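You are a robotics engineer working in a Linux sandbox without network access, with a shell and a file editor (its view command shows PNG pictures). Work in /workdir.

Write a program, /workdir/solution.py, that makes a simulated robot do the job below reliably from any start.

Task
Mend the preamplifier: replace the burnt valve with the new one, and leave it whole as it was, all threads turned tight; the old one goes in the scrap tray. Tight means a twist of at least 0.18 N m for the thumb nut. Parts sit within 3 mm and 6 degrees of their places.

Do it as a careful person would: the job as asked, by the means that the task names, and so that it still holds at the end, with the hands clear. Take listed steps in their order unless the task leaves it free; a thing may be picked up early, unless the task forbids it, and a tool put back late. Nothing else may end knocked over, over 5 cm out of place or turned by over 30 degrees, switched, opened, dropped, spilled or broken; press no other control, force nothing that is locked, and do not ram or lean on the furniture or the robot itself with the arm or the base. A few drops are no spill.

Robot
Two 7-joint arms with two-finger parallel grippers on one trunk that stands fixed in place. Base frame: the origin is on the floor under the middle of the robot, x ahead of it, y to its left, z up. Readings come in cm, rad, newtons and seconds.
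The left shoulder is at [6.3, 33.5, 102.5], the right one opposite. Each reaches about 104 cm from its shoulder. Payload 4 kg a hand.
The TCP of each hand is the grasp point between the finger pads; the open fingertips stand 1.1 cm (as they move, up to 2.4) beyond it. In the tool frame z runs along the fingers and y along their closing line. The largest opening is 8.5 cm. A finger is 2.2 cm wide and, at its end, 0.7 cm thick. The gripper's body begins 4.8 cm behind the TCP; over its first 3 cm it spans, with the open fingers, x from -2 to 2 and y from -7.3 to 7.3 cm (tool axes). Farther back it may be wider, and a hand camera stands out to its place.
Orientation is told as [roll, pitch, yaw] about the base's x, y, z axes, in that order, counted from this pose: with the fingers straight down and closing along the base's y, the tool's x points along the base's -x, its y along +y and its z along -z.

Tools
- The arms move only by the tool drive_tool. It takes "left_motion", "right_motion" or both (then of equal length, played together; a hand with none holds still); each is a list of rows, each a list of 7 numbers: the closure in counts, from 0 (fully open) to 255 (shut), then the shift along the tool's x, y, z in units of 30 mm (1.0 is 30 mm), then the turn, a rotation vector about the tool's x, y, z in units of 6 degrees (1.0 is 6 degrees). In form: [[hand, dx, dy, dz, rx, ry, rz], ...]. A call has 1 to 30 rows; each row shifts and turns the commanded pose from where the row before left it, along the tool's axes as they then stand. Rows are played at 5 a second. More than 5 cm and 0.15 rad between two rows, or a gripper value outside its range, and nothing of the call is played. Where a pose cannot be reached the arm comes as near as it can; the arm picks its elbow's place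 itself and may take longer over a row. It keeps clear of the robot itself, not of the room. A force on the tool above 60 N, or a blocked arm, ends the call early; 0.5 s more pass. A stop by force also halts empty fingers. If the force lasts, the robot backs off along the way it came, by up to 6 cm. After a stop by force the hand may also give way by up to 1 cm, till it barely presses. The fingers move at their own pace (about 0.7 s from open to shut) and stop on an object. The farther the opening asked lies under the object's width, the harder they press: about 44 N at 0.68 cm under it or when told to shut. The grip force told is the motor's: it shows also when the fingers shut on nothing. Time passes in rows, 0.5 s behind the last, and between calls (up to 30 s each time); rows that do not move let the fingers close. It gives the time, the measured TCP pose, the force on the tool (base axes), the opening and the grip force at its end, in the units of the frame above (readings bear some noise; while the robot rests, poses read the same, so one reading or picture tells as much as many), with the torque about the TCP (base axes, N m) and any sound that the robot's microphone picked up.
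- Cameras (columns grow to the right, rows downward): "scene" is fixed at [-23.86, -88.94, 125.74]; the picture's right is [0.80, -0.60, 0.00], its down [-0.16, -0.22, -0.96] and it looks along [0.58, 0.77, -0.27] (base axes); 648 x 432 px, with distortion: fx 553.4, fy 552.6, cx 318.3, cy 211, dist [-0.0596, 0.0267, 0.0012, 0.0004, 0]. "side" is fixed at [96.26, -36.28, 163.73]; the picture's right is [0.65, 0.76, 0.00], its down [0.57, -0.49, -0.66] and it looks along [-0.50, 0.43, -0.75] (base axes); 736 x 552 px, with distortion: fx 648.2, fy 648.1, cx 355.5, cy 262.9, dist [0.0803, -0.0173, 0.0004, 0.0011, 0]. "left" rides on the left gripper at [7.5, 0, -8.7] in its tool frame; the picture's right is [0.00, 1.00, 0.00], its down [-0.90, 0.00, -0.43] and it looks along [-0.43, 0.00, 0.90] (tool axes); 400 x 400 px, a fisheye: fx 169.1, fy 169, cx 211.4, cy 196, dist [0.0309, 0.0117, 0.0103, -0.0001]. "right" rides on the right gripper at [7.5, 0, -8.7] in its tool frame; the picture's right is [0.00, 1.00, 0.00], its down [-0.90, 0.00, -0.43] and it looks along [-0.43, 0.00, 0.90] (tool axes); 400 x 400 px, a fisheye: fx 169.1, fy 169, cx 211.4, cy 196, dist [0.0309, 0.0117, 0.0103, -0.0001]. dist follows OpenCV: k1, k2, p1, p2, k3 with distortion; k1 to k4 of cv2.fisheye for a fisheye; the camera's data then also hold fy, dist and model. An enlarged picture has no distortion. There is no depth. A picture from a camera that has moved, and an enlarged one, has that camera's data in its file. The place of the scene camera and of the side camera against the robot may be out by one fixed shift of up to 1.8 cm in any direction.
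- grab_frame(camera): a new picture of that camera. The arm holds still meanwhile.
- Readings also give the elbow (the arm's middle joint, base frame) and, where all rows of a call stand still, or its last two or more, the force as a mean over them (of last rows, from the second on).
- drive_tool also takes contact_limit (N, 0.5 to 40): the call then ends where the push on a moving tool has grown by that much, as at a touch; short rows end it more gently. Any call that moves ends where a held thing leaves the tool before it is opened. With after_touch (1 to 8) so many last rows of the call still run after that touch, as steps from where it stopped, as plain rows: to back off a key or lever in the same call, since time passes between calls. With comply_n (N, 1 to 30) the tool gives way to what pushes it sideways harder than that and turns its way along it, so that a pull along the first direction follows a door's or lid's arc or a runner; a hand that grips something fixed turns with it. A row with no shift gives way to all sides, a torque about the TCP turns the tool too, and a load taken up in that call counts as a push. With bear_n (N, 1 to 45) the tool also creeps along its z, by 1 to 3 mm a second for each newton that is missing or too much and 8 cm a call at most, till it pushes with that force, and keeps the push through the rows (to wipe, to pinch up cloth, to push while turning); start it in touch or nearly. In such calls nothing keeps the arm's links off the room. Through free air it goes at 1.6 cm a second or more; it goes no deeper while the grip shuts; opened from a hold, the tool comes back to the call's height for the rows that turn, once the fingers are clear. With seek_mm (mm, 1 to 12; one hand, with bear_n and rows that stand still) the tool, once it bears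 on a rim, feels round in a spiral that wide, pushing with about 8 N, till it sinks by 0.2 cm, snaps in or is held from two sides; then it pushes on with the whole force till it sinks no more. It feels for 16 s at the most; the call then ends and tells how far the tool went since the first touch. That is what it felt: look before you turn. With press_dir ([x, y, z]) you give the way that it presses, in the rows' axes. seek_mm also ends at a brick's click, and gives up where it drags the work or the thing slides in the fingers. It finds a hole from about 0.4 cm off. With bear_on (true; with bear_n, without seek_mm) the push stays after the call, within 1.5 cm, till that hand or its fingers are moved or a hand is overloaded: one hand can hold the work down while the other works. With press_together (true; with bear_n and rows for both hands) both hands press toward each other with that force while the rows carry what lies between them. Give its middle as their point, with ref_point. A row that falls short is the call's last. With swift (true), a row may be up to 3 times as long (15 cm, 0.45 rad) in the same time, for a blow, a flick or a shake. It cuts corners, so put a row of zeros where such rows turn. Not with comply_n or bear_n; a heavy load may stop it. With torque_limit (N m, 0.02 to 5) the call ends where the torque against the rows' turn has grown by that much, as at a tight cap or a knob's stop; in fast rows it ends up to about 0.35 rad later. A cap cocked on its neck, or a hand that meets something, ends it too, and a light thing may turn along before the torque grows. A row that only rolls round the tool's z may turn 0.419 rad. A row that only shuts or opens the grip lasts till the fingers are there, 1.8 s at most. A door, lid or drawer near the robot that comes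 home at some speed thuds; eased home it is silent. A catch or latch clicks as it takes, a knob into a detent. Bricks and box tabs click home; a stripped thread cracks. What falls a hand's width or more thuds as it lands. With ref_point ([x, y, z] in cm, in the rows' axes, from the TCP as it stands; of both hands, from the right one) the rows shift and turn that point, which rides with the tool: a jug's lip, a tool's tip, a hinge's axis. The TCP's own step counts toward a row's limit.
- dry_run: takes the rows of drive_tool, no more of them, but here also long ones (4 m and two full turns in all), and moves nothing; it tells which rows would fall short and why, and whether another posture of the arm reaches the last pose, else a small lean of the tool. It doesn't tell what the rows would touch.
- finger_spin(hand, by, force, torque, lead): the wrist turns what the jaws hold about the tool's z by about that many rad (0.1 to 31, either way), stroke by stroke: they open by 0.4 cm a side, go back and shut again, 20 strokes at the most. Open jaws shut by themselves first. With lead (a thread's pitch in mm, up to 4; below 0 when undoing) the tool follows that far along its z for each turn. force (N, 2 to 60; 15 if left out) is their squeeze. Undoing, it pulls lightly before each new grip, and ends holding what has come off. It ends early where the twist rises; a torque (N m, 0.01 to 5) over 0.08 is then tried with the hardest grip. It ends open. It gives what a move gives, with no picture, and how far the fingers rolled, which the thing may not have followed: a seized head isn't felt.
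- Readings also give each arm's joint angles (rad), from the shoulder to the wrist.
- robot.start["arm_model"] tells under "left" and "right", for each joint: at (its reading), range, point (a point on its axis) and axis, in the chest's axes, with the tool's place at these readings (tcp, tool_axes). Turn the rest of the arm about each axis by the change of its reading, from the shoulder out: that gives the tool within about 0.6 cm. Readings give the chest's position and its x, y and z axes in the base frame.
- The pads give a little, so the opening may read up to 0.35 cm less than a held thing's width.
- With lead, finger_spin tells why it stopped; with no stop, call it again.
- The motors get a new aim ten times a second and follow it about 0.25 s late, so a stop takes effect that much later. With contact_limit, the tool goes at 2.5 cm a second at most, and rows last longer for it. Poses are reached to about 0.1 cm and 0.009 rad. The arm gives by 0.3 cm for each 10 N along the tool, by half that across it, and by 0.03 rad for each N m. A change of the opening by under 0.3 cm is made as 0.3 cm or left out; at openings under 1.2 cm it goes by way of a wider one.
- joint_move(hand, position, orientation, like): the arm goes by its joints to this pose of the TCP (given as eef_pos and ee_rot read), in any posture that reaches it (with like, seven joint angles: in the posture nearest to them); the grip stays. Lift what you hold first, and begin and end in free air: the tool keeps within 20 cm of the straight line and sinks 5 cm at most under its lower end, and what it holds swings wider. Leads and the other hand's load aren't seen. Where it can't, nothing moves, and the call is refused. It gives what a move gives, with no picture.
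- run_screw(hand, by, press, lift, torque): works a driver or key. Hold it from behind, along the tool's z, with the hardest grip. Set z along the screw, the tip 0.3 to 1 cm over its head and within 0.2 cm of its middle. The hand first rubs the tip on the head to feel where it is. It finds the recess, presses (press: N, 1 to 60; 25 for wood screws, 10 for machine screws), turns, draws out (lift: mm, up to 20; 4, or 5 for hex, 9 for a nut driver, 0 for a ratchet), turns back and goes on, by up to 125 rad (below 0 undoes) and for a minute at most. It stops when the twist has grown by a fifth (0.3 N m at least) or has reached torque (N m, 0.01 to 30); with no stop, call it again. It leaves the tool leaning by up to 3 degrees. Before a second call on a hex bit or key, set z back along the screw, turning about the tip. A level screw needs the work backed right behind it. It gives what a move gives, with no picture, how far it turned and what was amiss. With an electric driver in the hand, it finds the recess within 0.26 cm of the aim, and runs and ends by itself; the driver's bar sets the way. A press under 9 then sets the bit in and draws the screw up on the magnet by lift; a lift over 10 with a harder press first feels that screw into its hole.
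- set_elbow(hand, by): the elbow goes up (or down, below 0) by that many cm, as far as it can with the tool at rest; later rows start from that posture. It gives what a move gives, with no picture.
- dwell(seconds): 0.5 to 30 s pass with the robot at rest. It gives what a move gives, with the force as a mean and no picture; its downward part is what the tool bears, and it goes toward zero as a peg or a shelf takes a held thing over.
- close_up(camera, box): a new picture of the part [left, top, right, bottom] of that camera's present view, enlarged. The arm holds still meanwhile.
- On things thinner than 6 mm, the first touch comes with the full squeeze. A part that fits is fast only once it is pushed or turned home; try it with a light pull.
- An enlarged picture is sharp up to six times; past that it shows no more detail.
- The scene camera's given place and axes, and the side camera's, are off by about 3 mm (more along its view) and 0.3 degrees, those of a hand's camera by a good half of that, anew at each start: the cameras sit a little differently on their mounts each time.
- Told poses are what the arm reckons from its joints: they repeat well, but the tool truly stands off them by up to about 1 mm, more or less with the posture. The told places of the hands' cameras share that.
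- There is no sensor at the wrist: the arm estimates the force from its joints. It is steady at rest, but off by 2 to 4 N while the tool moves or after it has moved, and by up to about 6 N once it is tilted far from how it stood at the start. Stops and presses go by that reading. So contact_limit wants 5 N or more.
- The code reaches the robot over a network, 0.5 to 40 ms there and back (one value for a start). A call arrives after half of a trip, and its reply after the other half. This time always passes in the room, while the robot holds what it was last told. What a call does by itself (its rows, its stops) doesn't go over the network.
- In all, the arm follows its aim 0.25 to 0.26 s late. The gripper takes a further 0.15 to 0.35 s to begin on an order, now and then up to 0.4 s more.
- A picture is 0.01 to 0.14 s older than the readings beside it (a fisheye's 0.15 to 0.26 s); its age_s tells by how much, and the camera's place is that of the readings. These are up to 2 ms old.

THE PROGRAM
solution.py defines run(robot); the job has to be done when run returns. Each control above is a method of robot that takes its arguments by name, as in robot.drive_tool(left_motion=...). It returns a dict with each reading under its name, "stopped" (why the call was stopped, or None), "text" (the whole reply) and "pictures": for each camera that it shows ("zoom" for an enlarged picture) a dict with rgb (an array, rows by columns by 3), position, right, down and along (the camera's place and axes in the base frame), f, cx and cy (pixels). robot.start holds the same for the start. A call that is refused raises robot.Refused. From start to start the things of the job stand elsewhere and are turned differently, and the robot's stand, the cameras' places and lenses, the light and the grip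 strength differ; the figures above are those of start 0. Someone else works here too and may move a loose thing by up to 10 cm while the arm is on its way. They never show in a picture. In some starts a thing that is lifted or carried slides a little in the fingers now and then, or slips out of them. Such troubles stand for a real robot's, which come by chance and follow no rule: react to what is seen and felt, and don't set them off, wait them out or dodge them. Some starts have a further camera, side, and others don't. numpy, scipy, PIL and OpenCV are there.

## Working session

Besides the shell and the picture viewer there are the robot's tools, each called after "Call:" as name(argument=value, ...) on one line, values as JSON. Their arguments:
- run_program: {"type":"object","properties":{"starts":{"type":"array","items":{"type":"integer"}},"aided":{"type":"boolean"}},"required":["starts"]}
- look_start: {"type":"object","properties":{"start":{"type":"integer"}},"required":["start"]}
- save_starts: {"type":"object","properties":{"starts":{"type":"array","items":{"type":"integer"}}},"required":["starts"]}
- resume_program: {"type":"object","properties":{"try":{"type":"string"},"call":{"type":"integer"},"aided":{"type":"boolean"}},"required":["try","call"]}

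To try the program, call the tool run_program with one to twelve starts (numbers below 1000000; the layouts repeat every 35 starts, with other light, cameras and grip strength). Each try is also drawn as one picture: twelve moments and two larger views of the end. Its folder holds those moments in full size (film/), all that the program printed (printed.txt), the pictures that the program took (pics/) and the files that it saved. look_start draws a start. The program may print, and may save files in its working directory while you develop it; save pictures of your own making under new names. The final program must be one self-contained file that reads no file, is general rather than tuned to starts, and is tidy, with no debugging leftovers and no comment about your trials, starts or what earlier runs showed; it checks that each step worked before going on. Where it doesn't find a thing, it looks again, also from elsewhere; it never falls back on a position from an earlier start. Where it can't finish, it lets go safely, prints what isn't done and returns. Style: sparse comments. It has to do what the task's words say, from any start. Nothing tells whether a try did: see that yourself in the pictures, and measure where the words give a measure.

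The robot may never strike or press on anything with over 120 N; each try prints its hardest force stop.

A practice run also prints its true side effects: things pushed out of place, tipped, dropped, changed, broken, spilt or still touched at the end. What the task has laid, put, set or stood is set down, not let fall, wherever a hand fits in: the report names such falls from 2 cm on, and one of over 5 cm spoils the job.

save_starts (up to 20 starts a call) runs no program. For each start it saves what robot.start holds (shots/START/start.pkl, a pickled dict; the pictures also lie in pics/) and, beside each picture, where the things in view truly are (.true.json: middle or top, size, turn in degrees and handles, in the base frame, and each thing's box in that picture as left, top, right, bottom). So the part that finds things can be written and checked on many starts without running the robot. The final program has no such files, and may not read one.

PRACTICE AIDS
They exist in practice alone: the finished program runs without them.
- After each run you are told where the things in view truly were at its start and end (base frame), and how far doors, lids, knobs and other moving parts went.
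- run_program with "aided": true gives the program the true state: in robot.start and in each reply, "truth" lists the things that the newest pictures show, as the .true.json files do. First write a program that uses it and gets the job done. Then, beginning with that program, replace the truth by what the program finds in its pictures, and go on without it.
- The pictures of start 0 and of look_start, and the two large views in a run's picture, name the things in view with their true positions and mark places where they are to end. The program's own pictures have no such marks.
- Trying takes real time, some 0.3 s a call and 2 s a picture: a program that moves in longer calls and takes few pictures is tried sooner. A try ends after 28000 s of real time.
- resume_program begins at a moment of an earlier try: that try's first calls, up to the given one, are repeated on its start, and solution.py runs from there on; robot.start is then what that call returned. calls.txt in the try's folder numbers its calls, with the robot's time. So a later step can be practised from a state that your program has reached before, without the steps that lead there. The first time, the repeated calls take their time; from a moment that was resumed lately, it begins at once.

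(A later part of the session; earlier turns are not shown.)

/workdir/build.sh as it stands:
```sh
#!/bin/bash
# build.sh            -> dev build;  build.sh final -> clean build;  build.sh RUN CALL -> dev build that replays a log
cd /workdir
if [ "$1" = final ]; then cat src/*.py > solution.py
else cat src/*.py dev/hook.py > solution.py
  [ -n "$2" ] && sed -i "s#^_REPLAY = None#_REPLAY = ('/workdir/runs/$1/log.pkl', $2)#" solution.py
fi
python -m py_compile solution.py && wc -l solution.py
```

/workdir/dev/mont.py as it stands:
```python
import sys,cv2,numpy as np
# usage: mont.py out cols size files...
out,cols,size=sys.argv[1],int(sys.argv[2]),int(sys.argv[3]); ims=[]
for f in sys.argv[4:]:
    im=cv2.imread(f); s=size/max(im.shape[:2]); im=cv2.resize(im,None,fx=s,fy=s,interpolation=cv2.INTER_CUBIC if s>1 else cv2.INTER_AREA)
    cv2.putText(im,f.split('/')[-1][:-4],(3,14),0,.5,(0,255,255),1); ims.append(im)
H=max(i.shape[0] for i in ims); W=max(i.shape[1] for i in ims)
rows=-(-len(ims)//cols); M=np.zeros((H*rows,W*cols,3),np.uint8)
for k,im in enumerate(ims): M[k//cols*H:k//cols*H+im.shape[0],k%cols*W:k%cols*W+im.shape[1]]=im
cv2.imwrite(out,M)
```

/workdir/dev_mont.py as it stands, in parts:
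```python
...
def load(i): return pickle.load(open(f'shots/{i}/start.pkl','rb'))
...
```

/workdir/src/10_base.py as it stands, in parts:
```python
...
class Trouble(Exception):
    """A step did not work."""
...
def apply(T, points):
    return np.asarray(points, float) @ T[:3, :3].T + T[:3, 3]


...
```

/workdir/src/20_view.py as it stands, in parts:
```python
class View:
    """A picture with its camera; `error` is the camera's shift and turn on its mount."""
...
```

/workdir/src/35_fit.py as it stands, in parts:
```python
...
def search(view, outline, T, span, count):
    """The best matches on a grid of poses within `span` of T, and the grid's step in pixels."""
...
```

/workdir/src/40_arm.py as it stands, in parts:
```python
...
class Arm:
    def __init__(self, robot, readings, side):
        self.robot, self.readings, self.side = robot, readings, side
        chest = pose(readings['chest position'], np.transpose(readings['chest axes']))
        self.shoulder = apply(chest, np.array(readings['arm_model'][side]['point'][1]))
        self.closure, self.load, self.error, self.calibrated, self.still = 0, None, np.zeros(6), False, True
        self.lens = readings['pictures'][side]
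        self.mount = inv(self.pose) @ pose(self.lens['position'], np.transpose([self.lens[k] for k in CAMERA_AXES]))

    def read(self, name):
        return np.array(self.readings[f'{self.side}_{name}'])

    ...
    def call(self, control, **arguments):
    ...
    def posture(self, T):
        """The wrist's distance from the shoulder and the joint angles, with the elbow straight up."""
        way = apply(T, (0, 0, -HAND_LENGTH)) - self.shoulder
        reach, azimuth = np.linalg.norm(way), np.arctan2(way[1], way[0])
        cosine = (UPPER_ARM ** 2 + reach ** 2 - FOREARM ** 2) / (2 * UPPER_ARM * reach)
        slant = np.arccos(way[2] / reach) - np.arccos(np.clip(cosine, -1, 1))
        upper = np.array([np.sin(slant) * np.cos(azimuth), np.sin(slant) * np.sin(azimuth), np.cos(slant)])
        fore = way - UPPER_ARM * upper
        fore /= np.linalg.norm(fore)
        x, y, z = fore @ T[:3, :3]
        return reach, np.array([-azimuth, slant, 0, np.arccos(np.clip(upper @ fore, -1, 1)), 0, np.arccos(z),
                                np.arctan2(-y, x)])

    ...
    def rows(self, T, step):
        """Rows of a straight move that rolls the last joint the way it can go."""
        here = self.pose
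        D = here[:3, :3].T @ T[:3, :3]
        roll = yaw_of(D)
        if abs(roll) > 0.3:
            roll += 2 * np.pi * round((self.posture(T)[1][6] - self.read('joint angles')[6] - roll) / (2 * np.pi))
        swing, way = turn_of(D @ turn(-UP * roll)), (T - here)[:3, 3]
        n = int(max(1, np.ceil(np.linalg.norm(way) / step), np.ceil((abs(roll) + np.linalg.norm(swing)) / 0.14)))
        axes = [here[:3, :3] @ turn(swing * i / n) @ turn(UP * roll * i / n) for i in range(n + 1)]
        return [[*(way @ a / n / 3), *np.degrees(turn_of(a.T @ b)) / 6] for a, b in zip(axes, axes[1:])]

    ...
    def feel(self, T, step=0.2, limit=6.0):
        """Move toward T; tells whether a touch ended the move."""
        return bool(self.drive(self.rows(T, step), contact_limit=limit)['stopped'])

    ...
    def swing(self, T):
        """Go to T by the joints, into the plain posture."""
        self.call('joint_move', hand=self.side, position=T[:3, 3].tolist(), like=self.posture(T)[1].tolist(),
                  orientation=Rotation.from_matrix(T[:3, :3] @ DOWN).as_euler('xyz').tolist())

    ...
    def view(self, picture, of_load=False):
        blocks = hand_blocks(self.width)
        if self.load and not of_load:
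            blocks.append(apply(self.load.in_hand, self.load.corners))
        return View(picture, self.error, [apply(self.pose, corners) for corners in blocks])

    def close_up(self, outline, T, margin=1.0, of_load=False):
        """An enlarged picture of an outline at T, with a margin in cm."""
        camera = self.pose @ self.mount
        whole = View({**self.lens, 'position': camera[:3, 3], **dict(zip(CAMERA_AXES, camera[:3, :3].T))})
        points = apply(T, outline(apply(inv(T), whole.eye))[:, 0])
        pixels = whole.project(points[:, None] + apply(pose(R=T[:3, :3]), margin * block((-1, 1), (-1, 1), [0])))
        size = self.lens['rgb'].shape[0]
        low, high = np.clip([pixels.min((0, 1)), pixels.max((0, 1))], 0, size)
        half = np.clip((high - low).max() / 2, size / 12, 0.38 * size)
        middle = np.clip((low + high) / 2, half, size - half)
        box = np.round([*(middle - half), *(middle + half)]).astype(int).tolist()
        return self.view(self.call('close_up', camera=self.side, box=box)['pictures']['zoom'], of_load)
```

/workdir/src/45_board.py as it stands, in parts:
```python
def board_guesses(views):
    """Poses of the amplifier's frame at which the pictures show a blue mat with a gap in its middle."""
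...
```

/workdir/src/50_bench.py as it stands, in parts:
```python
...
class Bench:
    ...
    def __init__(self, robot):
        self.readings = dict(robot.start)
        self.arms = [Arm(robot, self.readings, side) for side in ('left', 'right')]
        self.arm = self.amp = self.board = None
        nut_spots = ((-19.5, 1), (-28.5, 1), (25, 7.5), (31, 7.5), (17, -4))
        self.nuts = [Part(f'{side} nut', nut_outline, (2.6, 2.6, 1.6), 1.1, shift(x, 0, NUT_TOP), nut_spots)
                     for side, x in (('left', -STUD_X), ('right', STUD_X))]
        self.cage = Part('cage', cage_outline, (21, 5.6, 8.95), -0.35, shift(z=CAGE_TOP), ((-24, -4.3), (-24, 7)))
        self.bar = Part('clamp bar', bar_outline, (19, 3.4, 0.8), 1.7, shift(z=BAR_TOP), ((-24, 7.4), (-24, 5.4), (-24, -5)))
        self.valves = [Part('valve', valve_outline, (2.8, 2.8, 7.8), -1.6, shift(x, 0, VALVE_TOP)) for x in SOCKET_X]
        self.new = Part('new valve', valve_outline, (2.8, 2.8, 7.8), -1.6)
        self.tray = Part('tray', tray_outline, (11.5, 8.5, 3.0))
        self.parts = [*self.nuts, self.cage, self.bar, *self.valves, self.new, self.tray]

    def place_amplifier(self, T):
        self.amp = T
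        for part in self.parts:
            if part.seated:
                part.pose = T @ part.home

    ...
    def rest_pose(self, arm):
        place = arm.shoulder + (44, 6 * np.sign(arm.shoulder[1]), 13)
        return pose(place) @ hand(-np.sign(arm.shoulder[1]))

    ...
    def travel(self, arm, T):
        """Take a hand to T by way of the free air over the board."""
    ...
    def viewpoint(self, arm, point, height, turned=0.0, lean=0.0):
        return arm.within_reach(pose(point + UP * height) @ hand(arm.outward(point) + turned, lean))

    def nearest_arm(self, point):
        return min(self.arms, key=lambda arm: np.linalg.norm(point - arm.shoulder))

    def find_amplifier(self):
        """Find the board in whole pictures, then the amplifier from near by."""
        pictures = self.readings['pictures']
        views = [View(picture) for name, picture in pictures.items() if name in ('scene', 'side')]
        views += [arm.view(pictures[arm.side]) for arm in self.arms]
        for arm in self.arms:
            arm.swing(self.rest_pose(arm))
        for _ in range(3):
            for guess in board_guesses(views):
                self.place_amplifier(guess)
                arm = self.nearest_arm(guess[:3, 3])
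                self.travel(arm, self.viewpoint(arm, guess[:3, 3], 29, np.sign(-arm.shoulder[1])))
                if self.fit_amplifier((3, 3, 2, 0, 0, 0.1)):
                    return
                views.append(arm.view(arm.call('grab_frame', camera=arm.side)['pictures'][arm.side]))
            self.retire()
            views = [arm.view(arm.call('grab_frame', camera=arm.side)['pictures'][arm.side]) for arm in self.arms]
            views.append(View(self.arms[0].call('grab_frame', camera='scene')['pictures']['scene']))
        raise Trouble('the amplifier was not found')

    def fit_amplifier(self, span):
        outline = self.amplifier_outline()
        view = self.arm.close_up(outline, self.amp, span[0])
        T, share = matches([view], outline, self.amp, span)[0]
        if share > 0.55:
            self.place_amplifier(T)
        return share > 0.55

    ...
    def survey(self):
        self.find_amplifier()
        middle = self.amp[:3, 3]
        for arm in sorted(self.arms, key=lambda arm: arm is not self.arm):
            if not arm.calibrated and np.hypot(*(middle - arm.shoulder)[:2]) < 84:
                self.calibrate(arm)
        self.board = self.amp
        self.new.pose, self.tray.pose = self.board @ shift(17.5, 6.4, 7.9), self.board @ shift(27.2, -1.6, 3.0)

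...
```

```bash
cd /workdir; python - <<'E'
s=open('src/40_arm.py').read()
s=s.replace("""        self.shoulder = apply(chest, np.array(readings['arm_model'][side]['point'][1]))
""","""        model = readings['arm_model'][side]
        self.shoulder = apply(chest, model['point'][1])
        self.signs = np.resize([-np.sign(model['axis'][0][2]), 1], 7)
""")
s=s.replace("""        return reach, np.array([-azimuth, slant, 0, np.arccos(np.clip(upper @ fore, -1, 1)), 0, np.arccos(z),
                                np.arctan2(-y, x)])""","""        bend = np.arccos(np.clip(upper @ fore, -1, 1))
        return reach, self.signs * (-azimuth, slant, 0, bend, 0, np.arccos(z), np.arctan2(-y, x))""")
s=s.replace("""            roll += 2 * np.pi * round((self.posture(T)[1][6] - self.read('joint angles')[6] - roll) / (2 * np.pi))""","""            needed = self.signs[6] * (self.posture(T)[1][6] - self.read('joint angles')[6])
            roll += 2 * np.pi * round((needed - roll) / (2 * np.pi))""")
open('src/40_arm.py','w').write(s)
s=open('src/50_bench.py').read()
s=s.replace("""        self.readings = dict(robot.start)
        self.arms = [Arm(robot, self.readings, side) for side in ('left', 'right')]
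""","""        readings = dict(robot.start)
        self.arms = [Arm(robot, readings, side) for side in ('left', 'right')]
""")
a=s.index("    def find_amplifier(self):"); b=s.index("    def fit_amplifier(")
s=s[:a]+'''    def find_amplifier(self):
        """Find the board in whole pictures, then the amplifier from near by."""
        views = [arm.look() for arm in self.arms] + [self.arms[0].look('scene')]
        for arm in self.arms:
            arm.swing(self.rest_pose(arm))
        self.arm = None
        for guess in board_guesses(views):
            self.place_amplifier(guess)
            arm = self.nearest_arm(guess[:3, 3])
            self.travel(arm, self.viewpoint(arm, guess[:3, 3], 29, np.sign(-arm.shoulder[1])))
            if self.fit_amplifier((3, 3, 2, 0, 0, 0.1)):
                return
        raise Trouble('the amplifier was not found')

'''+s[b:]
s=s.replace("""        self.find_amplifier()
        middle""","""        if not (self.arm and self.fit_amplifier((3, 3, 2, 0, 0, 0.1))):
            self.find_amplifier()
        middle""")
open('src/50_bench.py','w').write(s)
s=open('src/40_arm.py').read()
s=s.replace("""    def close_up(self""","""    def look(self, camera=None):
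        picture = self.call('grab_frame', camera=camera or self.side)['pictures'][camera or self.side]
        return View(picture) if camera else self.view(picture)

    def close_up(self""")
open('src/40_arm.py','w').write(s)
E
python -c "
import pickle;s=pickle.load(open('shots/0/start.pkl','rb'));print(s['arm_model']['right']['axis'])"; head -30 runs/018_start0/printed.txt | cut -c1-220; ./build.sh
```

```text
[[0.0, 0.0, 1.0], [-0.493, 0.8701, 0.0], [-0.1349, -0.0764, -0.9879], [-0.617, 0.7866, 0.0234], [-0.7854, -0.6136, -0.0822], [-0.6156, 0.788, -0.0002], [0.001, 0.001, 1.0]]
   #1 l joint n0  p[50.25, 39.5, 115.48] w8.53 F[-0.2, 0.0, -0.4] q[-0.2, 0.3, 0.0, 1.1, -0.0, 1.7, 1.2]
   #2 r joint n0  p[50.29, -39.48, 115.43] w8.53 F[0.8, 0.3, 0.2] q[-0.8, 0.6, -1.3, 1.1, 0.6, 1.8, 0.7]
   #3 l drive n10  p[53.77, 6.73, 113.91] w8.53 F[-2.8, -0.8, -1.3] q[0.4, 0.6, -0.2, 0.7, 0.1, 1.8, 1.0]
   #4 l drive n3  p[54.99, 5.94, 105.99] w8.53 F[-1.0, 0.2, -0.1] q[0.4, 0.6, -0.2, 0.9, 0.1, 1.6, 0.9]
  fit #6 fit_amplifier [54.89, 4.58, 77.14] y-89.90 t0.0,-0.0 share [0.89, 0.6, 0.4] moved [1.42, -0.06, 0.14] y2.10 t0.0,0.0 | inA [0.02, -0.01, 0.24] y0.10 t0.0,0.0
   #7 l drive n9  p[54.88, 4.64, 99.1] w8.53 F[-2.4, 0.4, 0.2] q[0.3, 0.7, -0.4, 1.1, 0.3, 1.4, 1.9]
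   #8 l drive n1  p[54.93, 4.53, 99.2] w8.53 F[-0.9, -0.4, 0.0] q[0.3, 0.7, -0.4, 1.1, 0.3, 1.4, 1.9]
  fit #10 calibrate [54.93, 12.91, 91.72] y-89.90 t0.0,-0.0 share [0.79, 0.74, 0.74] moved [-0.13, 0.06, 0.04] y0.00 t0.0,-0.0 | thumb nut err[0.03, 0.11, 0.32] tilt0
  fit #11 calibrate [54.78, -3.52, 91.92] y-89.90 t0.0,-0.0 share [0.83, 0.8, 0.37] moved [-0.1, -0.13, 0.23] y0.00 t0.0,-0.0 | thumb nut err[-0.12, 0.08, 0.52] tilt0
   #12 l drive n13  p[54.93, 4.56, 99.16] w8.53 F[-0.9, 1.5, -0.3] q[0.2, 0.5, -0.3, 1.4, -0.2, 1.0, 0.9]
   #13 l drive n1  p[54.91, 4.62, 99.17] w8.53 F[-1.0, -0.6, -0.9] q[0.2, 0.5, -0.3, 1.5, -0.2, 1.0, 0.9]
  fit #15 calibrate [54.94, 12.83, 91.83] y-89.90 t0.0,-0.0 share [0.83, 0.81, 0.81] moved [-0.05, 0.06, 0.15] y0.00 t-0.0,0.0 | thumb nut err[0.04, 0.03, 0.43] tilt0
  fit #16 calibrate [54.9, -3.57, 91.76] y-89.90 t0.0,-0.0 share [0.94, 0.94, 0.36] moved [-0.04, -0.0, 0.07] y0.00 t-0.0,0.0 | thumb nut err[-0.0, 0.03, 0.36] tilt0
   #17 l drive n8  p[54.84, 4.53, 104.16] w8.53 F[0.3, 0.9, 1.1] q[0.5, 0.6, 0.0, 1.0, -0.0, 1.5, 0.0]
   #18 l drive n1  p[54.93, 4.63, 104.14] w8.53 F[0.0, -0.2, 0.3] q[0.5, 0.6, 0.0, 1.0, -0.0, 1.5, 0.0]
  fit #20 calibrate [55.16, 12.39, 92.31] y-89.90 t0.0,-0.0 share [0.84, 0.84, 0.7] moved [0.39, 0.28, 0.62] y0.00 t0.0,0.0 | thumb nut err[0.26, -0.41, 0.91] tilt0
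  fit #21 calibrate [55.02, -3.66, 91.84] y-89.90 t0.0,-0.0 share [0.93, 0.93, 0.26] moved [0.05, 0.11, 0.15] y0.00 t0.0,0.0 | thumb nut err[0.12, -0.06, 0.44] tilt0
   #22 l drive n8  p[53.94, 5.01, 99.13] w8.53 F[-1.1, -0.6, -0.2] q[0.4, 0.9, 0.1, 0.7, -0.3, 1.8, -0.6]
   #23 l drive n1  p[53.96, 4.99, 99.12] w8.53 F[-1.0, -0.7, -0.2] q[0.4, 0.9, 0.1, 0.7, -0.3, 1.8, -0.6]
  fit #25 calibrate [55.42, 12.62, 92.07] y-89.90 t0.0,-0.0 share [0.78, 0.46, 0.33] moved [0.16, 0.54, 0.38] y0.00 t0.0,0.0 | thumb nut err[0.52, -0.18, 0.67] tilt0
  fit #26 calibrate [55.2, -3.55, 91.75] y-89.90 t0.0,-0.0 share [0.91, 0.9, 0.42] moved [-0.07, 0.29, 0.07] y0.00 t-0.0,0.0 | thumb nut err[0.3, 0.05, 0.35] tilt0
   #27 l drive n13  p[54.91, 4.54, 99.18] w8.53 F[-0.8, 1.3, -1.2] q[0.8, 0.7, 0.5, 1.1, -0.3, 1.4, -1.9]
   #28 l drive n1  p[54.92, 4.55, 99.15] w8.53 F[-0.8, 1.3, -1.5] q[0.8, 0.7, 0.5, 1.1, -0.3, 1.4, -1.9]
  fit #30 calibrate [55.03, 12.91, 92.07] y-89.90 t0.0,-0.0 share [0.9, 0.32, 0.24] moved [-0.12, 0.15, 0.39] y0.00 t0.0,-0.0 | thumb nut err[0.13, 0.11, 0.67] tilt0
  fit #31 calibrate [55.04, -3.39, 91.85] y-89.90 t0.0,-0.0 share [0.87, 0.86, 0.47] moved [-0.23, 0.14, 0.16] y0.00 t0.0,-0.0 | thumb nut err[0.14, 0.21, 0.45] tilt0
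  CAL left [-0.025 -0.039  0.242] [-0.0017  0.0019  0.0013] [54.97, 4.63, 76.85] y-90.03 t0.0,0.0
   #32 l drive n5  p[52.92, 5.89, 113.82] w8.53 F[-0.8, 0.6, 0.4] q[0.7, 0.6, 0.5, 0.8, -0.3, 1.8, -1.9]
   #33 l joint n0  p[50.25, 39.43, 115.5] w8.53 F[1.0, 0.6, 0.6] q[-0.1, 0.3, 0.0, 1.1, -0.0, 1.7, 1.1]
   #34 r drive n18  p[49.09, 0.14, 113.81] w8.53 F[1.6, -1.2, 0.0] q[0.4, 0.7, -0.6, 0.7, 0.4, 1.8, -2.3]
   #35 r drive n5  p[55.06, 4.68, 98.9] w8.53 F[0.1, -1.6, 0.0] q[0.5, 0.9, -0.5, 0.8, 0.4, 1.6, -2.3]
1154 solution.py
```

Call:
run_program(starts=[0], aided=true)

```text
start 0: the program ran to its end; ended at 1295 s after 410 calls; force stops 0; side effects: none; picture: runs/019_start0/film.png
truly, at the start (base frame, cm): preamplifier chassis middle [56.8, 4.6, 84.1], turned -90.0 degrees; valve cage middle [54.9, 4.6, 85.4], turned -90.0 degrees; valve middle [54.9, 9.1, 85.0], turned -90.0 degrees; valve middle [54.9, 4.6, 85.0], turned -90.0 degrees; valve middle [61.3, -12.9, 80.9], turned -90.0 degrees; thumb nut middle [54.9, 12.8, 90.6], turned -90.0 degrees; thumb nut middle [54.9, -3.6, 90.6], turned -90.0 degrees; burnt valve middle [54.9, 0.1, 85.0], turned -90.0 degrees; scrap tray top [53.3, -22.6, 77.3], turned -90.0 degrees; scrap tray middle [53.3, -22.6, 78.4], turned -90.0 degrees
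truly, at the end (base frame, cm): preamplifier chassis middle [56.9, 4.6, 84.1], turned -90.0 degrees; valve cage middle [55.0, 4.7, 85.4], turned -90.0 degrees; valve middle [54.9, 9.1, 85.0], turned -90.0 degrees; valve middle [55.0, 4.6, 85.0], turned -90.0 degrees; valve middle [55.0, 0.1, 85.0], turned -90.0 degrees; thumb nut middle [64.0, 27.7, 77.7], turned 42.0 degrees; thumb nut middle [55.7, 33.2, 77.7], turned -23.0 degrees; burnt valve middle [54.4, -23.0, 78.8], turned 23.0 degrees; scrap tray top [53.4, -22.6, 77.3], turned -90.0 degrees; scrap tray middle [53.4, -22.6, 78.4], turned -90.0 degrees; preamplifier leaflet middle [57.5, 66.1, 89.3], turned -84.0 degrees; disc writer verify button middle [73.0, -35.3, 80.2], slid to -0.0 (shut 0.0, open 0.2); cable tester test button middle [74.2, 39.5, 80.7], slid to -0.0 (shut 0.0, open 0.2); drum sampler erase button middle [73.5, -52.5, 80.7], slid to -0.0 (shut 0.0, open 0.2); disc writer write button middle [73.0, -23.7, 80.2], slid to -0.0 (shut 0.0, open 0.2); cassette deck power switch middle [75.9, 21.0, 83.5], turned to 0.0 degrees (shut 0.0, open 50.0)
truly, parts that move: cable tester test button slides from 0 (shut) to 2 (open) mm: -0 at the start, -0 to -0 on the way, -0 at the end; cassette deck power switch turns from 0 (shut) to 50 (open) degrees: 0 at the start, 0 to 0 on the way, 0 at the end; disc writer verify button slides from 0 (shut) to 2 (open) mm: -0 at the start, -0 to -0 on the way, -0 at the end; drum sampler erase button slides from 0 (shut) to 2 (open) mm: -0 at the start, -0 to -0 on the way, -0 at the end; disc writer write button slides from 0 (shut) to 2 (open) mm: -0 at the start, -0 to -0 on the way, -0 at the end; cassette deck forward button slides from 0 (shut) to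 2 (open) mm: -0 at the start, -0 to -0 on the way, -0 at the end; cassette deck play button slides from 0 (shut) to 2 (open) mm: -0 at the start, -0 to -0 on the way, -0 at the end; cassette deck stop button slides from 0 (shut) to 2 (open) mm: -0 at the start, -0 to -0 on the way, -0 at the end
 drive n1  p[56.69, 23.86, 82.07] w4.40 F[-2.2, 0.3, -0.5] q[0.2, 0.7, -0.0, 1.6, 0.0, 0.8, 0.3]
  fit #390 sight [57.44, 23.79, 78.48] y-29.65 t0.0,-0.0 share [0.16, 0.15, 0.14] moved [0.71, 0.29, -0.01] y-0.00 t0.0,-0.0 | thumb nut err[-6.56, -3.91, -0.02] tilt0
Trouble: the left nut was not found.
   #391 l drive n1  p[56.68, 23.86, 82.03] w4.68 F[-2.5, 0.2, -0.7] q[0.2, 0.7, -0.0, 1.6, 0.0, 0.8, 0.3]
   #392 l drive n4  p[56.66, 23.85, 95.3] w4.68 F[-0.3, 1.7, -0.8] q[0.2, 0.6, -0.0, 1.4, 0.0, 1.2, 0.3]
   #393 l drive n1  p[56.62, 23.94, 97.29] w4.68 F[-1.6, 1.3, 0.7] q[0.2, 0.5, -0.0, 1.4, 0.0, 1.2, 0.3]
  fit #395 sight [55.96, 24.41, 78.5] y-29.65 t0.0,-0.0 share [0.07, 0.07, 0.07] moved [-0.88, 0.09, 0.0] y-0.00 t0.0,-0.0 | thumb nut err[-8.04, -3.29, -0.0] tilt0
Trouble: the left nut was not found.
   #396 l drive n1  p[56.62, 23.94, 97.27] w4.68 F[-1.6, 1.3, 0.8] q[0.2, 0.5, -0.0, 1.4, 0.0, 1.2, 0.3]
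   #397 l drive n1  p[56.8, 23.87, 97.27] w4.68 F[-0.4, 1.4, 1.0] q[0.2, 0.6, -0.0, 1.3, 0.0, 1.3, 0.3]
  fit #399 sight [56.79, 22.79, 78.5] y-29.65 t0.0,-0.0 share [0.08, 0.07, 0.07] moved [0.64, -0.91, 0.0] y-0.00 t0.0,-0.0 | thumb nut err[-7.21, -4.91, -0.0] tilt0
Trouble: the left nut was not found.
   #400 l drive n1  p[56.79, 23.91, 97.22] w4.68 F[0.3, 0.9, 0.7] q[0.2, 0.6, -0.0, 1.3, 0.0, 1.3, 0.3]
   #401 l drive n1  p[56.64, 23.88, 97.34] w4.68 F[-0.4, -0.9, -1.9] q[0.2, 0.5, -0.0, 1.4, 0.0, 1.2, 0.3]
  fit #403 sight [55.99, 23.75, 78.5] y-29.65 t0.0,-0.0 share [0.09, 0.09, 0.07] moved [-0.53, -0.46, 0.0] y-0.00 t0.0,0.0 | thumb nut err[-8.01, -3.95, -0.0] tilt0
Trouble: the left nut was not found.
   #404 l drive n1  p[56.65, 23.88, 97.34] w4.68 F[-0.3, -0.8, -1.9] q[0.2, 0.5, -0.0, 1.4, 0.0, 1.2, 0.3]
   #405 l drive n1  p[56.63, 23.89, 97.22] w4.68 F[-0.7, -1.3, -2.0] q[0.2, 0.5, -0.0, 1.4, 0.0, 1.2, 0.3]
  fit #407 sight [56.01, 22.91, 78.49] y-29.65 t0.0,0.0 share [0.12, 0.08, 0.07] moved [-0.1, -1.18, -0.0] y-0.00 t0.0,0.0 | thumb nut err[-7.99, -4.79, -0.01] tilt0
Trouble: the left nut was not found.
   #408 l drive n1  p[56.64, 23.89, 97.23] w4.68 F[-0.9, -1.3, -2.0] q[0.2, 0.5, -0.0, 1.4, 0.0, 1.2, 0.3]
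Not done: screw on the left nut; screw on the right nut
   #409 l drive n5  p[56.68, 23.89, 113.78] w4.68 F[-0.1, 1.7, -1.1] q[0.2, 0.5, -0.0, 0.9, 0.0, 1.7, 0.3]
   #410 l joint n0  p[50.26, 39.53, 115.5] w4.68 F[-0.1, -0.7, -2.0] q[-0.2, 0.3, -0.0, 1.1, 0.0, 1.7, 1.1]








































 calls 411 real 1559
```

```bash
cd /workdir; cat > dev/lg.py <<'E'
import sys,re
# lg.py run [from to] [all]
L=open('runs/%s/printed.txt'%sys.argv[1]).read().split('\n'); lo,hi=(int(sys.argv[2]),int(sys.argv[3])) if len(sys.argv)>3 else (0,9999); n=0
for l in L:
    m=re.search(r'#(\d+)',l)
    if m: n=int(m[1])
    if not l.strip() or not lo<=n<=hi: continue
    if l.startswith('   #') and sys.argv[-1]!='all' and not re.search('stopped|heard|bear',l): continue
    l=re.sub(r' t-?0\.0,-?0\.0','',l); l=re.sub(r' y-?0\.00','',l); l=l.replace(', ',',').replace(' tilt0','').replace('contact_limit','cl').replace("'",'')
    if sys.argv[-1]!='all': l=re.sub(r' q\[.*?\]','',l)
    print(l.strip()[:230])
E
python dev/lg.py 019_start0 30 392; python - <<'E'
import collections
t0=0;c=collections.Counter();n=collections.Counter()
for l in open('/workdir/runs/019_start0/calls.txt'):
    p=l.split(); t=float(p[1]); c[p[3]]+=t-t0; n[p[3]]+=1; t0=t
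print(c,n)
E
```

```text
fit #33 calibrate [54.98,12.91,92.05] y-89.84 share [0.89,0.35,0.27] moved [-0.17,0.13,0.35] | thumb nut err[0.08,0.11,0.65]
fit #34 calibrate [55.02,-3.43,91.81] y-89.84 share [0.84,0.84,0.84] moved [-0.23,0.12,0.1] | thumb nut err[0.12,0.17,0.41]
CAL left [-0.045 -0.033  0.35 ] [-0.0009  0.0009  0.0005] [54.95,4.65,76.87] y-89.91
fit #41 calibrate [54.96,13.22,90.94] y-89.91 share [0.8,0.78,0.75] moved [-0.37,0.02,-0.48] | thumb nut err[0.06,0.42,-0.46]
fit #42 calibrate [54.97,-3.49,91.38] y-89.91 share [0.94,0.94,0.41] moved [-0.06,0.01,-0.04] | thumb nut err[0.07,0.11,-0.02]
fit #46 calibrate [55.12,12.71,91.7] y-89.91 share [0.78,0.76,0.62] moved [0.14,0.18,0.28] | thumb nut err[0.22,-0.09,0.3]
fit #47 calibrate [55.02,-3.4,91.44] y-89.91 share [0.89,0.89,0.88] moved [-0.15,0.06,0.02] | thumb nut err[0.12,0.2,0.04]
fit #51 calibrate [55.11,12.78,92.01] y-89.91 share [0.79,0.79,0.26] moved [0.07,0.17,0.59] | thumb nut err[0.21,-0.02,0.61]
fit #52 calibrate [54.98,-3.29,91.52] y-89.91 share [0.9,0.9,0.9] moved [-0.26,0.01,0.1] | thumb nut err[0.08,0.31,0.12]
fit #56 calibrate [54.81,12.77,91.57] y-89.91 share [0.88,0.88,0.86] moved [0.08,-0.13,0.15] | thumb nut err[-0.09,-0.03,0.17]
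fit #57 calibrate [54.88,-3.54,91.3] y-89.91 share [0.85,0.83,0.83] moved [-0.02,-0.09,-0.12] | thumb nut err[-0.02,0.06,-0.1]
fit #61 calibrate [54.74,12.73,91.62] y-89.91 share [0.8,0.79,0.78] moved [0.12,-0.2,0.2] | thumb nut err[-0.16,-0.07,0.22]
fit #62 calibrate [54.91,-3.48,91.35] y-89.91 share [0.73,0.72,0.64] moved [-0.08,-0.06,-0.07] | thumb nut err[0.01,0.12,-0.05]
CAL right [ 0.044  0.081 -0.206] [-0.0004  0.0004 -0.0005] [54.94,4.7,76.85] y-90.03
Done: find the amplifier.
fit #69 sight [54.98,12.89,91.45] y-90.03 share [0.77,0.77,0.35] moved [0.01,0.04,0.04] | thumb nut err[0.08,0.09,0.05]
fit #72 sight [55.0,12.87,91.45] y-90.03 share [0.69,0.69,0.33] moved [0.02,0.02,0.0] | thumb nut err[0.1,0.07,0.05]
#83 l finge n0 {by: -31} p[54.92,12.88,93.52] w3.84 F[-2.8,-1.5,-0.2] stopped=it turns too hard,or the strokes slip,at about 0.67 N m fingers rolled=-5.742
#84 l finge n0 {by: -31} p[54.92,12.81,93.6] w3.84 F[-2.7,0.5,0.5] stopped=it turns too hard,or the strokes slip,at about 0.65 N m fingers rolled=-5.725
Trouble: the left nut does not come off.
fit #91 sight [54.95,13.11,91.46] y-90.03 share [0.62,0.46,0.34] moved [-0.24,-0.05,0.01] | thumb nut err[0.05,0.31,-0.54]
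fit #94 sight [54.97,13.17,91.44] y-90.03 share [0.6,0.6,0.5] moved [-0.06,0.02,-0.01] | thumb nut err[0.07,0.37,-0.56]
#102 l finge n0 {by: -31} p[55.29,12.79,93.1] w2.51 F[-2.2,1.2,-1.6] stopped=it has come off its thread and is still held fingers rolled=-4.538
fit #109 sight_load [55.75,24.4,94.43] y-30.24 t5.9,-3.6 share [0.66,0.62,0.55] moved [-0.1,-0.02,0.15] t-6.8,-0.0 | thumb nut err[-0.55,0.3,-0.77]
Done: take off the left nut.
fit #121 sight [54.97,-3.53,91.42] y-90.03 share [0.77,0.76,0.31] moved [0.03,0.04,0.02] | thumb nut err[-0.03,0.07,0.02]
fit #124 sight [54.99,-3.55,91.46] y-90.03 share [0.76,0.76,0.33] moved [0.02,0.02,0.04] | thumb nut err[-0.01,0.05,0.06]
#136 l finge n0 {by: -31} p[54.91,-3.62,94.0] w2.39 F[0.4,-0.3,-2.0] stopped=it has come off its thread and is still held fingers rolled=-6.021
fit #144 sight_load [56.22,33.23,94.44] y-0.30 t-3.2,0.2 share [0.71,0.7,0.67] moved [0.11,-0.05,0.12] t3.1,0.0 | thumb nut err[0.12,0.03,0.14] tilt1
#147 l drive n12 {cl: 6.0} p[55.86,33.25,80.0] w2.39 F[-1.8,-0.1,1.4] stopped=stopped in row 10 (left hand): the force on the tool changed by as much as was asked; the commanded pose now lies on the rows line,as far along as the t
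Done: take off the right nut.
fit #154 sight [54.98,4.66,89.78] y-89.84 share [0.93,0.93,0.62] moved [0.04,0.05,-0.02] y0.19 | valve cage err[-0.02,0.06,-0.02]
fit #158 sight [55.01,4.65,89.76] y-89.79 share [0.92,0.92,0.61] moved [0.0,0.03,-0.03] y0.06 | valve cage err[0.01,0.05,-0.04]
fit #172 sight_load [50.73,28.66,101.86] y-90.16 t-0.0,0.5 share [0.86,0.86,0.86] moved [0.02,-0.06,0.08] y-0.21 t0.5,-0.0 | valve cage err[0.03,-0.04,-0.24]
#175 l drive n12 {cl: 6.0} p[50.56,28.62,85.5] w5.61 F[0.1,-1.2,-2.1] stopped=stopped in row 12 (left hand): the force on the tool changed by as much as was asked; the commanded pose now lies on the rows line,as far along as the t
Done: take off the cage.
fit #182 sight [54.97,4.66,89.41] y-89.78 share [0.84,0.84,0.29] moved [0.04,0.03,0.06] y0.26 | clamp bar err[-0.03,0.06,0.01]
fit #186 sight [55.0,4.64,89.45] y-89.76 share [0.82,0.82,0.23] moved [0.02,0.03,0.04] y0.02 | clamp bar err[-0.0,0.04,0.05]
fit #201 sight_load [60.45,28.69,93.85] y-90.18 t-0.0,0.9 share [0.81,0.77,0.61] moved [-0.07,-0.02,-0.06] y-0.03 t0.9,-0.0 | clamp bar err[0.05,0.09,0.05] tilt1
#204 l drive n12 {cl: 6.0} p[60.34,28.59,79.41] w3.41 F[-0.7,0.7,-0.4] stopped=stopped in row 11 (left hand): the force on the tool changed by as much as was asked; the commanded pose now lies on the rows line,as far along as the 
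Done: take off the clamp bar.
fit #210 fit_amplifier [54.97,4.67,76.82] y-89.76 share [0.85,0.85,0.46] moved [0.03,0.03,-0.03] y0.28 | inA [-0.07,-0.03,-0.08] y0.24
Done: find the burnt valve.
fit #216 sight [54.97,0.17,88.83] y-89.76 share [0.85,0.85,0.59] moved [0.0,-0.02,0.02] | burnt valve err[-0.03,0.07,-0.07]
fit #220 sight [54.99,0.16,88.86] y-89.76 share [0.77,0.77,0.5] moved [0.01,0.02,0.02] | burnt valve err[-0.01,0.06,-0.04]
#229 l drive n8  p[54.97,0.17,90.24] w2.79 F[0.4,1.7,-0.9] heard=pop
fit #234 sight [53.33,-22.5,79.88] y-89.86 share [0.98,0.98,0.75] moved [0.0,0.01,0.03] y0.17 | scrap tray err[-0.07,0.1,-0.02]
fit #238 sight_load [52.57,-19.93,99.39] y-72.35 t-12.6,40.0 share [0.72,0.69,0.68] moved [0.21,-0.08,-0.25] t-3.0,-0.0 | burnt valve err[-0.93,2.87,-0.91] tilt50
#241 l drive n12 {cl: 6.0} p[52.89,-21.21,81.5] w2.79 F[-2.6,2.4,0.8] stopped=stopped in row 12 (left hand): the force on the tool changed by as much as was asked; the commanded pose now lies on the rows line,as far along as the t
Done: put the burnt valve in the tray.
fit #252 sight [61.29,-12.8,84.75] y90.24 share [0.81,0.81,0.62] moved [0.0,0.04,-0.0] | valve err[-0.11,0.1,-0.05]
fit #256 sight [61.29,-12.8,84.73] y90.24 share [0.71,0.65,0.65] moved [-0.01,0.0,-0.02] | valve err[-0.11,0.1,-0.07]
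fit #271 sight_load [55.02,0.45,100.86] y90.19 t0.1,2.3 share [0.75,0.74,0.7] moved [0.17,-0.03,-0.07] t-2.3,-0.1 | valve err[-0.08,0.25,-0.04]
fit #275 fit_amplifier [54.79,4.8,76.9] y-90.04 share [0.8,0.8] moved [-0.13,-0.18,0.08] y-0.28 | inA [-0.2,-0.21,0.0] y-0.04
fit #276 sight_target [54.92,0.23,82.2] y-90.04 share [0.97,0.97] moved [0.07,0.13,0.0] | inA [4.37,-0.08,5.3] y-0.04
fit #282 sight_load [54.96,0.18,90.79] y90.24 t0.0,0.3 share [0.73,0.69,0.68] moved [-0.05,0.01,0.11] | valve err[-0.04,0.18,-0.21] tilt2
#288 r drive n14 {cl: 6.0} p[54.94,0.06,87.32] w2.79 F[1.4,-1.5,-0.2] stopped=stopped in row 14 (right hand): the force on the tool changed by as much as was asked; the commanded pose now lies on the rows line,as far along as the 
#289 r drive n10 {bear_n: 28} p[54.94,0.12,87.16] w2.79 F[-6.6,-8.3,28.0] heard=snap
Done: plug in the new valve.
fit #300 sight [60.34,28.68,77.71] y-90.31 share [0.85,0.85] moved [-0.0,-0.0,0.06] y-0.02 | clamp bar err[0.04,0.08,0.01]
fit #305 sight [60.37,28.64,77.74] y-90.31 share [0.85,0.85,0.53] moved [0.04,0.03,0.03] y-0.01 | clamp bar err[0.07,0.04,0.04]
fit #319 fit_amplifier [54.92,4.7,76.86] y-89.58 share [0.79,0.79] moved [0.1,0.13,-0.04] y0.46 | inA [-0.1,-0.08,-0.04] y0.42
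fit #320 sight_target [54.86,12.9,91.26] y-89.58 share [0.0] moved [0.0,0.0,0.0] | inA [-8.3,-0.14,14.36] y0.42
fit #321 sight_target [55.01,-3.5,91.26] y-89.58 share [0.92,0.92] moved [0.0,0.03,-0.0] | inA [8.1,0.01,14.36] y0.42
fit #325 sight_load [55.0,4.64,93.78] y-89.15 t0.2,-0.4 share [0.84,0.84,0.49] moved [0.07,-0.04,0.09] y-0.13 t-0.6,-0.1 | clamp bar err[0.0,-0.06,-0.12]
fit #329 sight_load [54.94,4.72,92.65] y-89.63 t0.4,-0.2 share [0.85,0.85] moved [0.02,-0.01,0.02] y-0.04 t-0.2,-0.0 | clamp bar err[0.04,-0.08,-0.15] tilt1
#335 l drive n20 {cl: 6.0} p[54.95,4.7,91.14] w3.41 F[-1.1,1.2,-0.2] stopped=stopped in row 20 (left hand): the force on the tool changed by as much as was asked; the commanded pose now lies on the rows line,as far along as the to
Done: put back the clamp bar.
fit #343 sight [50.62,28.68,85.79] y-89.92 share [0.99,0.99,0.58] moved [-0.06,0.0,-0.01] y-0.28 | valve cage err[0.02,0.08,-0.01]
fit #347 sight [50.65,28.66,85.77] y-89.90 share [0.98,0.98,0.34] moved [0.03,0.03,-0.01] y0.02 | valve cage err[0.05,0.06,-0.03]
fit #361 fit_amplifier [54.97,4.72,76.81] y-89.58 share [0.8,0.8,0.24] moved [-0.03,0.04,-0.05] y-0.11 | inA [-0.12,-0.03,-0.09] y0.42
fit #362 sight_target [54.91,12.92,91.21] y-89.58 share [0.0] moved [0.0,0.0,0.0] | inA [-8.32,-0.09,14.31] y0.42
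fit #363 sight_target [55.01,-3.47,91.21] y-89.58 share [0.96,0.96] moved [-0.0,-0.02,-0.0] | inA [8.07,0.01,14.31] y0.42
fit #367 sight_load [54.97,4.65,101.81] y-89.77 t0.2,0.5 share [0.9,0.9,0.47] moved [0.04,-0.03,0.15] y-0.02 t0.5,0.0 | valve cage err[0.07,-0.05,-0.19]
fit #371 sight_load [54.94,4.71,92.64] y-89.29 t-0.3,-0.6 share [0.9,0.9,0.59] moved [0.0,-0.02,-0.01] y-0.07 t-0.5,-0.0 | valve cage err[0.04,-0.09,-0.36] tilt1
#377 l drive n18 {cl: 6.0} p[54.92,4.77,89.47] w5.61 F[-0.1,1.6,-3.5] stopped=stopped in row 18 (left hand): the force on the tool changed by as much as was asked; the commanded pose now lies on the rows line,as far along as the t
Done: put back the cage.
fit #385 sight [56.68,23.89,78.49] y-29.65 share [0.81,0.48,0.23] moved [0.67,0.03,0.04] | thumb nut err[-0.02,0.09,-0.01]
fit #390 sight [57.44,23.79,78.48] y-29.65 share [0.16,0.15,0.14] moved [0.71,0.29,-0.01] | thumb nut err[-6.56,-3.91,-0.02]
Trouble: the left nut was not found.
Counter({'finger_spin': 798.3000000000001, 'drive_tool': 411.5000000000003, 'dwell': 51.999999999999815, 'joint_move': 31.299999999999773, 'close_up': 1.8999999999999666, 'grab_frame': 0.1}) Counter({'drive_tool': 270, 'close_up': 67, 'dwell': 51, 'finger_spin': 12, 'joint_move': 7, 'grab_frame': 3})
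```

```bash
cd /workdir; python dev/lg.py 019_start0 73 106 all | cut -c1-200; cd runs/019_start0; python ../../dev/mont.py ../../v/m.png 4 400 fit_00{33,34,41,42,46,51,69,72,91}.jpg fit_0109.jpg fit_0144.jpg fit_0271.jpg fit_0275.jpg fit_0319.jpg fit_0320.jpg fit_0321.jpg
```

```text
#73 l drive n1  p[55.0,12.94,95.05] w4.43 F[-0.9,0.1,-0.6] q[0.3,0.6,-0.2,1.3,0.1,1.2,1.1]
#74 l drive n6 {cl: 8.0} p[54.99,12.86,92.47] w4.43 F[-0.6,-0.3,1.0] q[0.3,0.6,-0.2,1.4,0.1,1.1,1.1]
#75 l drive n1  p[54.98,12.9,92.57] w4.43 F[-1.6,0.2,2.3] q[0.3,0.6,-0.2,1.4,0.1,1.1,1.1]
#76 l drive n1  p[54.99,12.89,92.57] w4.43 F[-1.5,0.2,2.3] q[0.3,0.6,-0.2,1.4,0.1,1.1,1.1]
#77 l drive n1  p[55.01,12.83,92.56] w4.43 F[-1.5,0.6,-0.3] q[0.3,0.6,-0.2,1.4,0.1,1.1,1.1]
#78 l drive n1  p[55.01,12.83,92.57] w4.43 F[-1.3,0.8,0.1] q[0.3,0.6,-0.2,1.4,0.1,1.1,1.1]
#79 l drive n1  p[55.0,12.82,92.56] w4.43 F[-2.4,0.1,0.0] q[0.3,0.6,-0.2,1.4,0.1,1.1,1.1]
#80 l finge n0 {by: -31} p[54.89,12.84,92.9] w3.88 F[-0.4,1.5,-0.2] q[0.8,0.7,0.8,1.4,-0.5,1.3,-3.0] fingers rolled=-13.963
#81 l finge n0 {by: -31} p[54.92,12.84,93.14] w3.88 F[0.2,0.7,0.6] q[0.8,0.7,0.7,1.4,-0.5,1.2,-3.0] fingers rolled=-12.566
#82 l finge n0 {by: -31} p[54.92,12.8,93.44] w3.88 F[1.7,0.0,-1.8] q[0.8,0.7,0.8,1.4,-0.5,1.2,-3.0] fingers rolled=-12.566
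#83 l finge n0 {by: -31} p[54.92,12.88,93.52] w3.84 F[-2.8,-1.5,-0.2] q[0.2,0.6,-0.3,1.4,0.2,1.2,0.6] stopped=it turns too hard,or the strokes slip,at about 0.67 N m fingers rolled=-5.742
#84 l finge n0 {by: -31} p[54.92,12.81,93.6] w3.84 F[-2.7,0.5,0.5] q[0.6,0.6,0.4,1.4,-0.2,1.2,-1.5] stopped=it turns too hard,or the strokes slip,at about 0.65 N m fingers rolled=-5.725
#85 l finge n0 {by: -31} p[54.93,12.74,93.72] w3.84 F[-2.8,0.1,-0.1] q[0.7,0.7,0.6,1.4,-0.4,1.2,-1.3] fingers rolled=-5.882
Trouble: the left nut does not come off.
#86 l drive n1  p[54.93,12.74,93.72] w4.65 F[-2.7,0.1,-0.2] q[0.7,0.7,0.6,1.4,-0.4,1.2,-1.3]
#87 l drive n1  p[54.87,12.74,95.32] w4.65 F[-2.6,-0.8,-2.3] q[0.7,0.6,0.6,1.4,-0.4,1.3,-1.3]
#88 l drive n21  p[55.06,12.91,97.25] w4.65 F[-2.0,-1.0,-0.1] q[0.3,0.6,-0.1,1.3,0.0,1.3,1.1]
#89 l drive n1  p[55.02,12.87,97.22] w4.65 F[-2.0,-0.1,0.3] q[0.3,0.6,-0.1,1.3,0.0,1.3,1.2]
fit #91 sight [54.95,13.11,91.46] y-90.03 share [0.62,0.46,0.34] moved [-0.24,-0.05,0.01] | thumb nut err[0.05,0.31,-0.54]
#92 l drive n1  p[54.93,13.11,95.08] w4.65 F[-0.7,0.9,-1.0] q[0.3,0.6,-0.1,1.4,0.1,1.2,1.2]
fit #94 sight [54.97,13.17,91.44] y-90.03 share [0.6,0.6,0.5] moved [-0.06,0.02,-0.01] | thumb nut err[0.07,0.37,-0.56]
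#95 l drive n1  p[55.02,13.14,95.04] w4.65 F[-2.1,0.8,0.1] q[0.3,0.6,-0.1,1.3,0.1,1.2,1.1]
#96 l drive n5 {cl: 8.0} p[54.99,13.14,92.55] w4.65 F[-1.0,0.4,0.7] q[0.3,0.6,-0.1,1.4,0.0,1.1,1.2]
#97 l drive n1  p[54.86,13.2,92.56] w4.65 F[-1.5,0.6,0.3] q[0.3,0.6,-0.1,1.4,0.1,1.1,1.1]
#98 l drive n1  p[54.97,13.12,92.56] w4.65 F[0.0,0.2,-0.3] q[0.3,0.6,-0.1,1.4,0.1,1.1,1.1]
#99 l drive n1  p[55.02,13.2,92.55] w4.65 F[-0.4,-0.6,-0.4] q[0.3,0.6,-0.1,1.4,0.0,1.1,1.2]
#100 l drive n1  p[54.98,13.18,92.54] w4.65 F[-2.8,-0.2,-0.5] q[0.3,0.6,-0.1,1.4,0.1,1.1,1.2]
#101 l drive n1  p[54.98,13.17,92.55] w4.65 F[-2.9,-0.1,-0.5] q[0.3,0.6,-0.1,1.4,0.1,1.1,1.2]
#102 l finge n0 {by: -31} p[55.29,12.79,93.1] w2.51 F[-2.2,1.2,-1.6] q[0.9,0.8,1.0,1.4,-0.6,1.3,-2.9] stopped=it has come off its thread and is still held fingers rolled=-4.538
#103 l drive n1  p[55.28,12.79,93.08] w2.51 F[-2.1,1.2,-1.6] q[0.9,0.8,1.0,1.4,-0.6,1.3,-2.9]
#104 l drive n4  p[55.3,12.68,94.57] w2.51 F[-0.4,1.7,-1.8] q[0.9,0.8,1.0,1.4,-0.6,1.4,-2.9]
#105 l drive n1  p[55.3,12.76,95.74] w2.51 F[0.2,-1.1,-0.4] q[0.9,0.7,1.0,1.3,-0.6,1.4,-2.9]
#106 l drive n25  p[55.92,24.19,95.69] w2.51 F[-0.7,-1.2,0.6] q[0.3,0.5,0.1,1.4,-0.1,1.2,0.4]
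```

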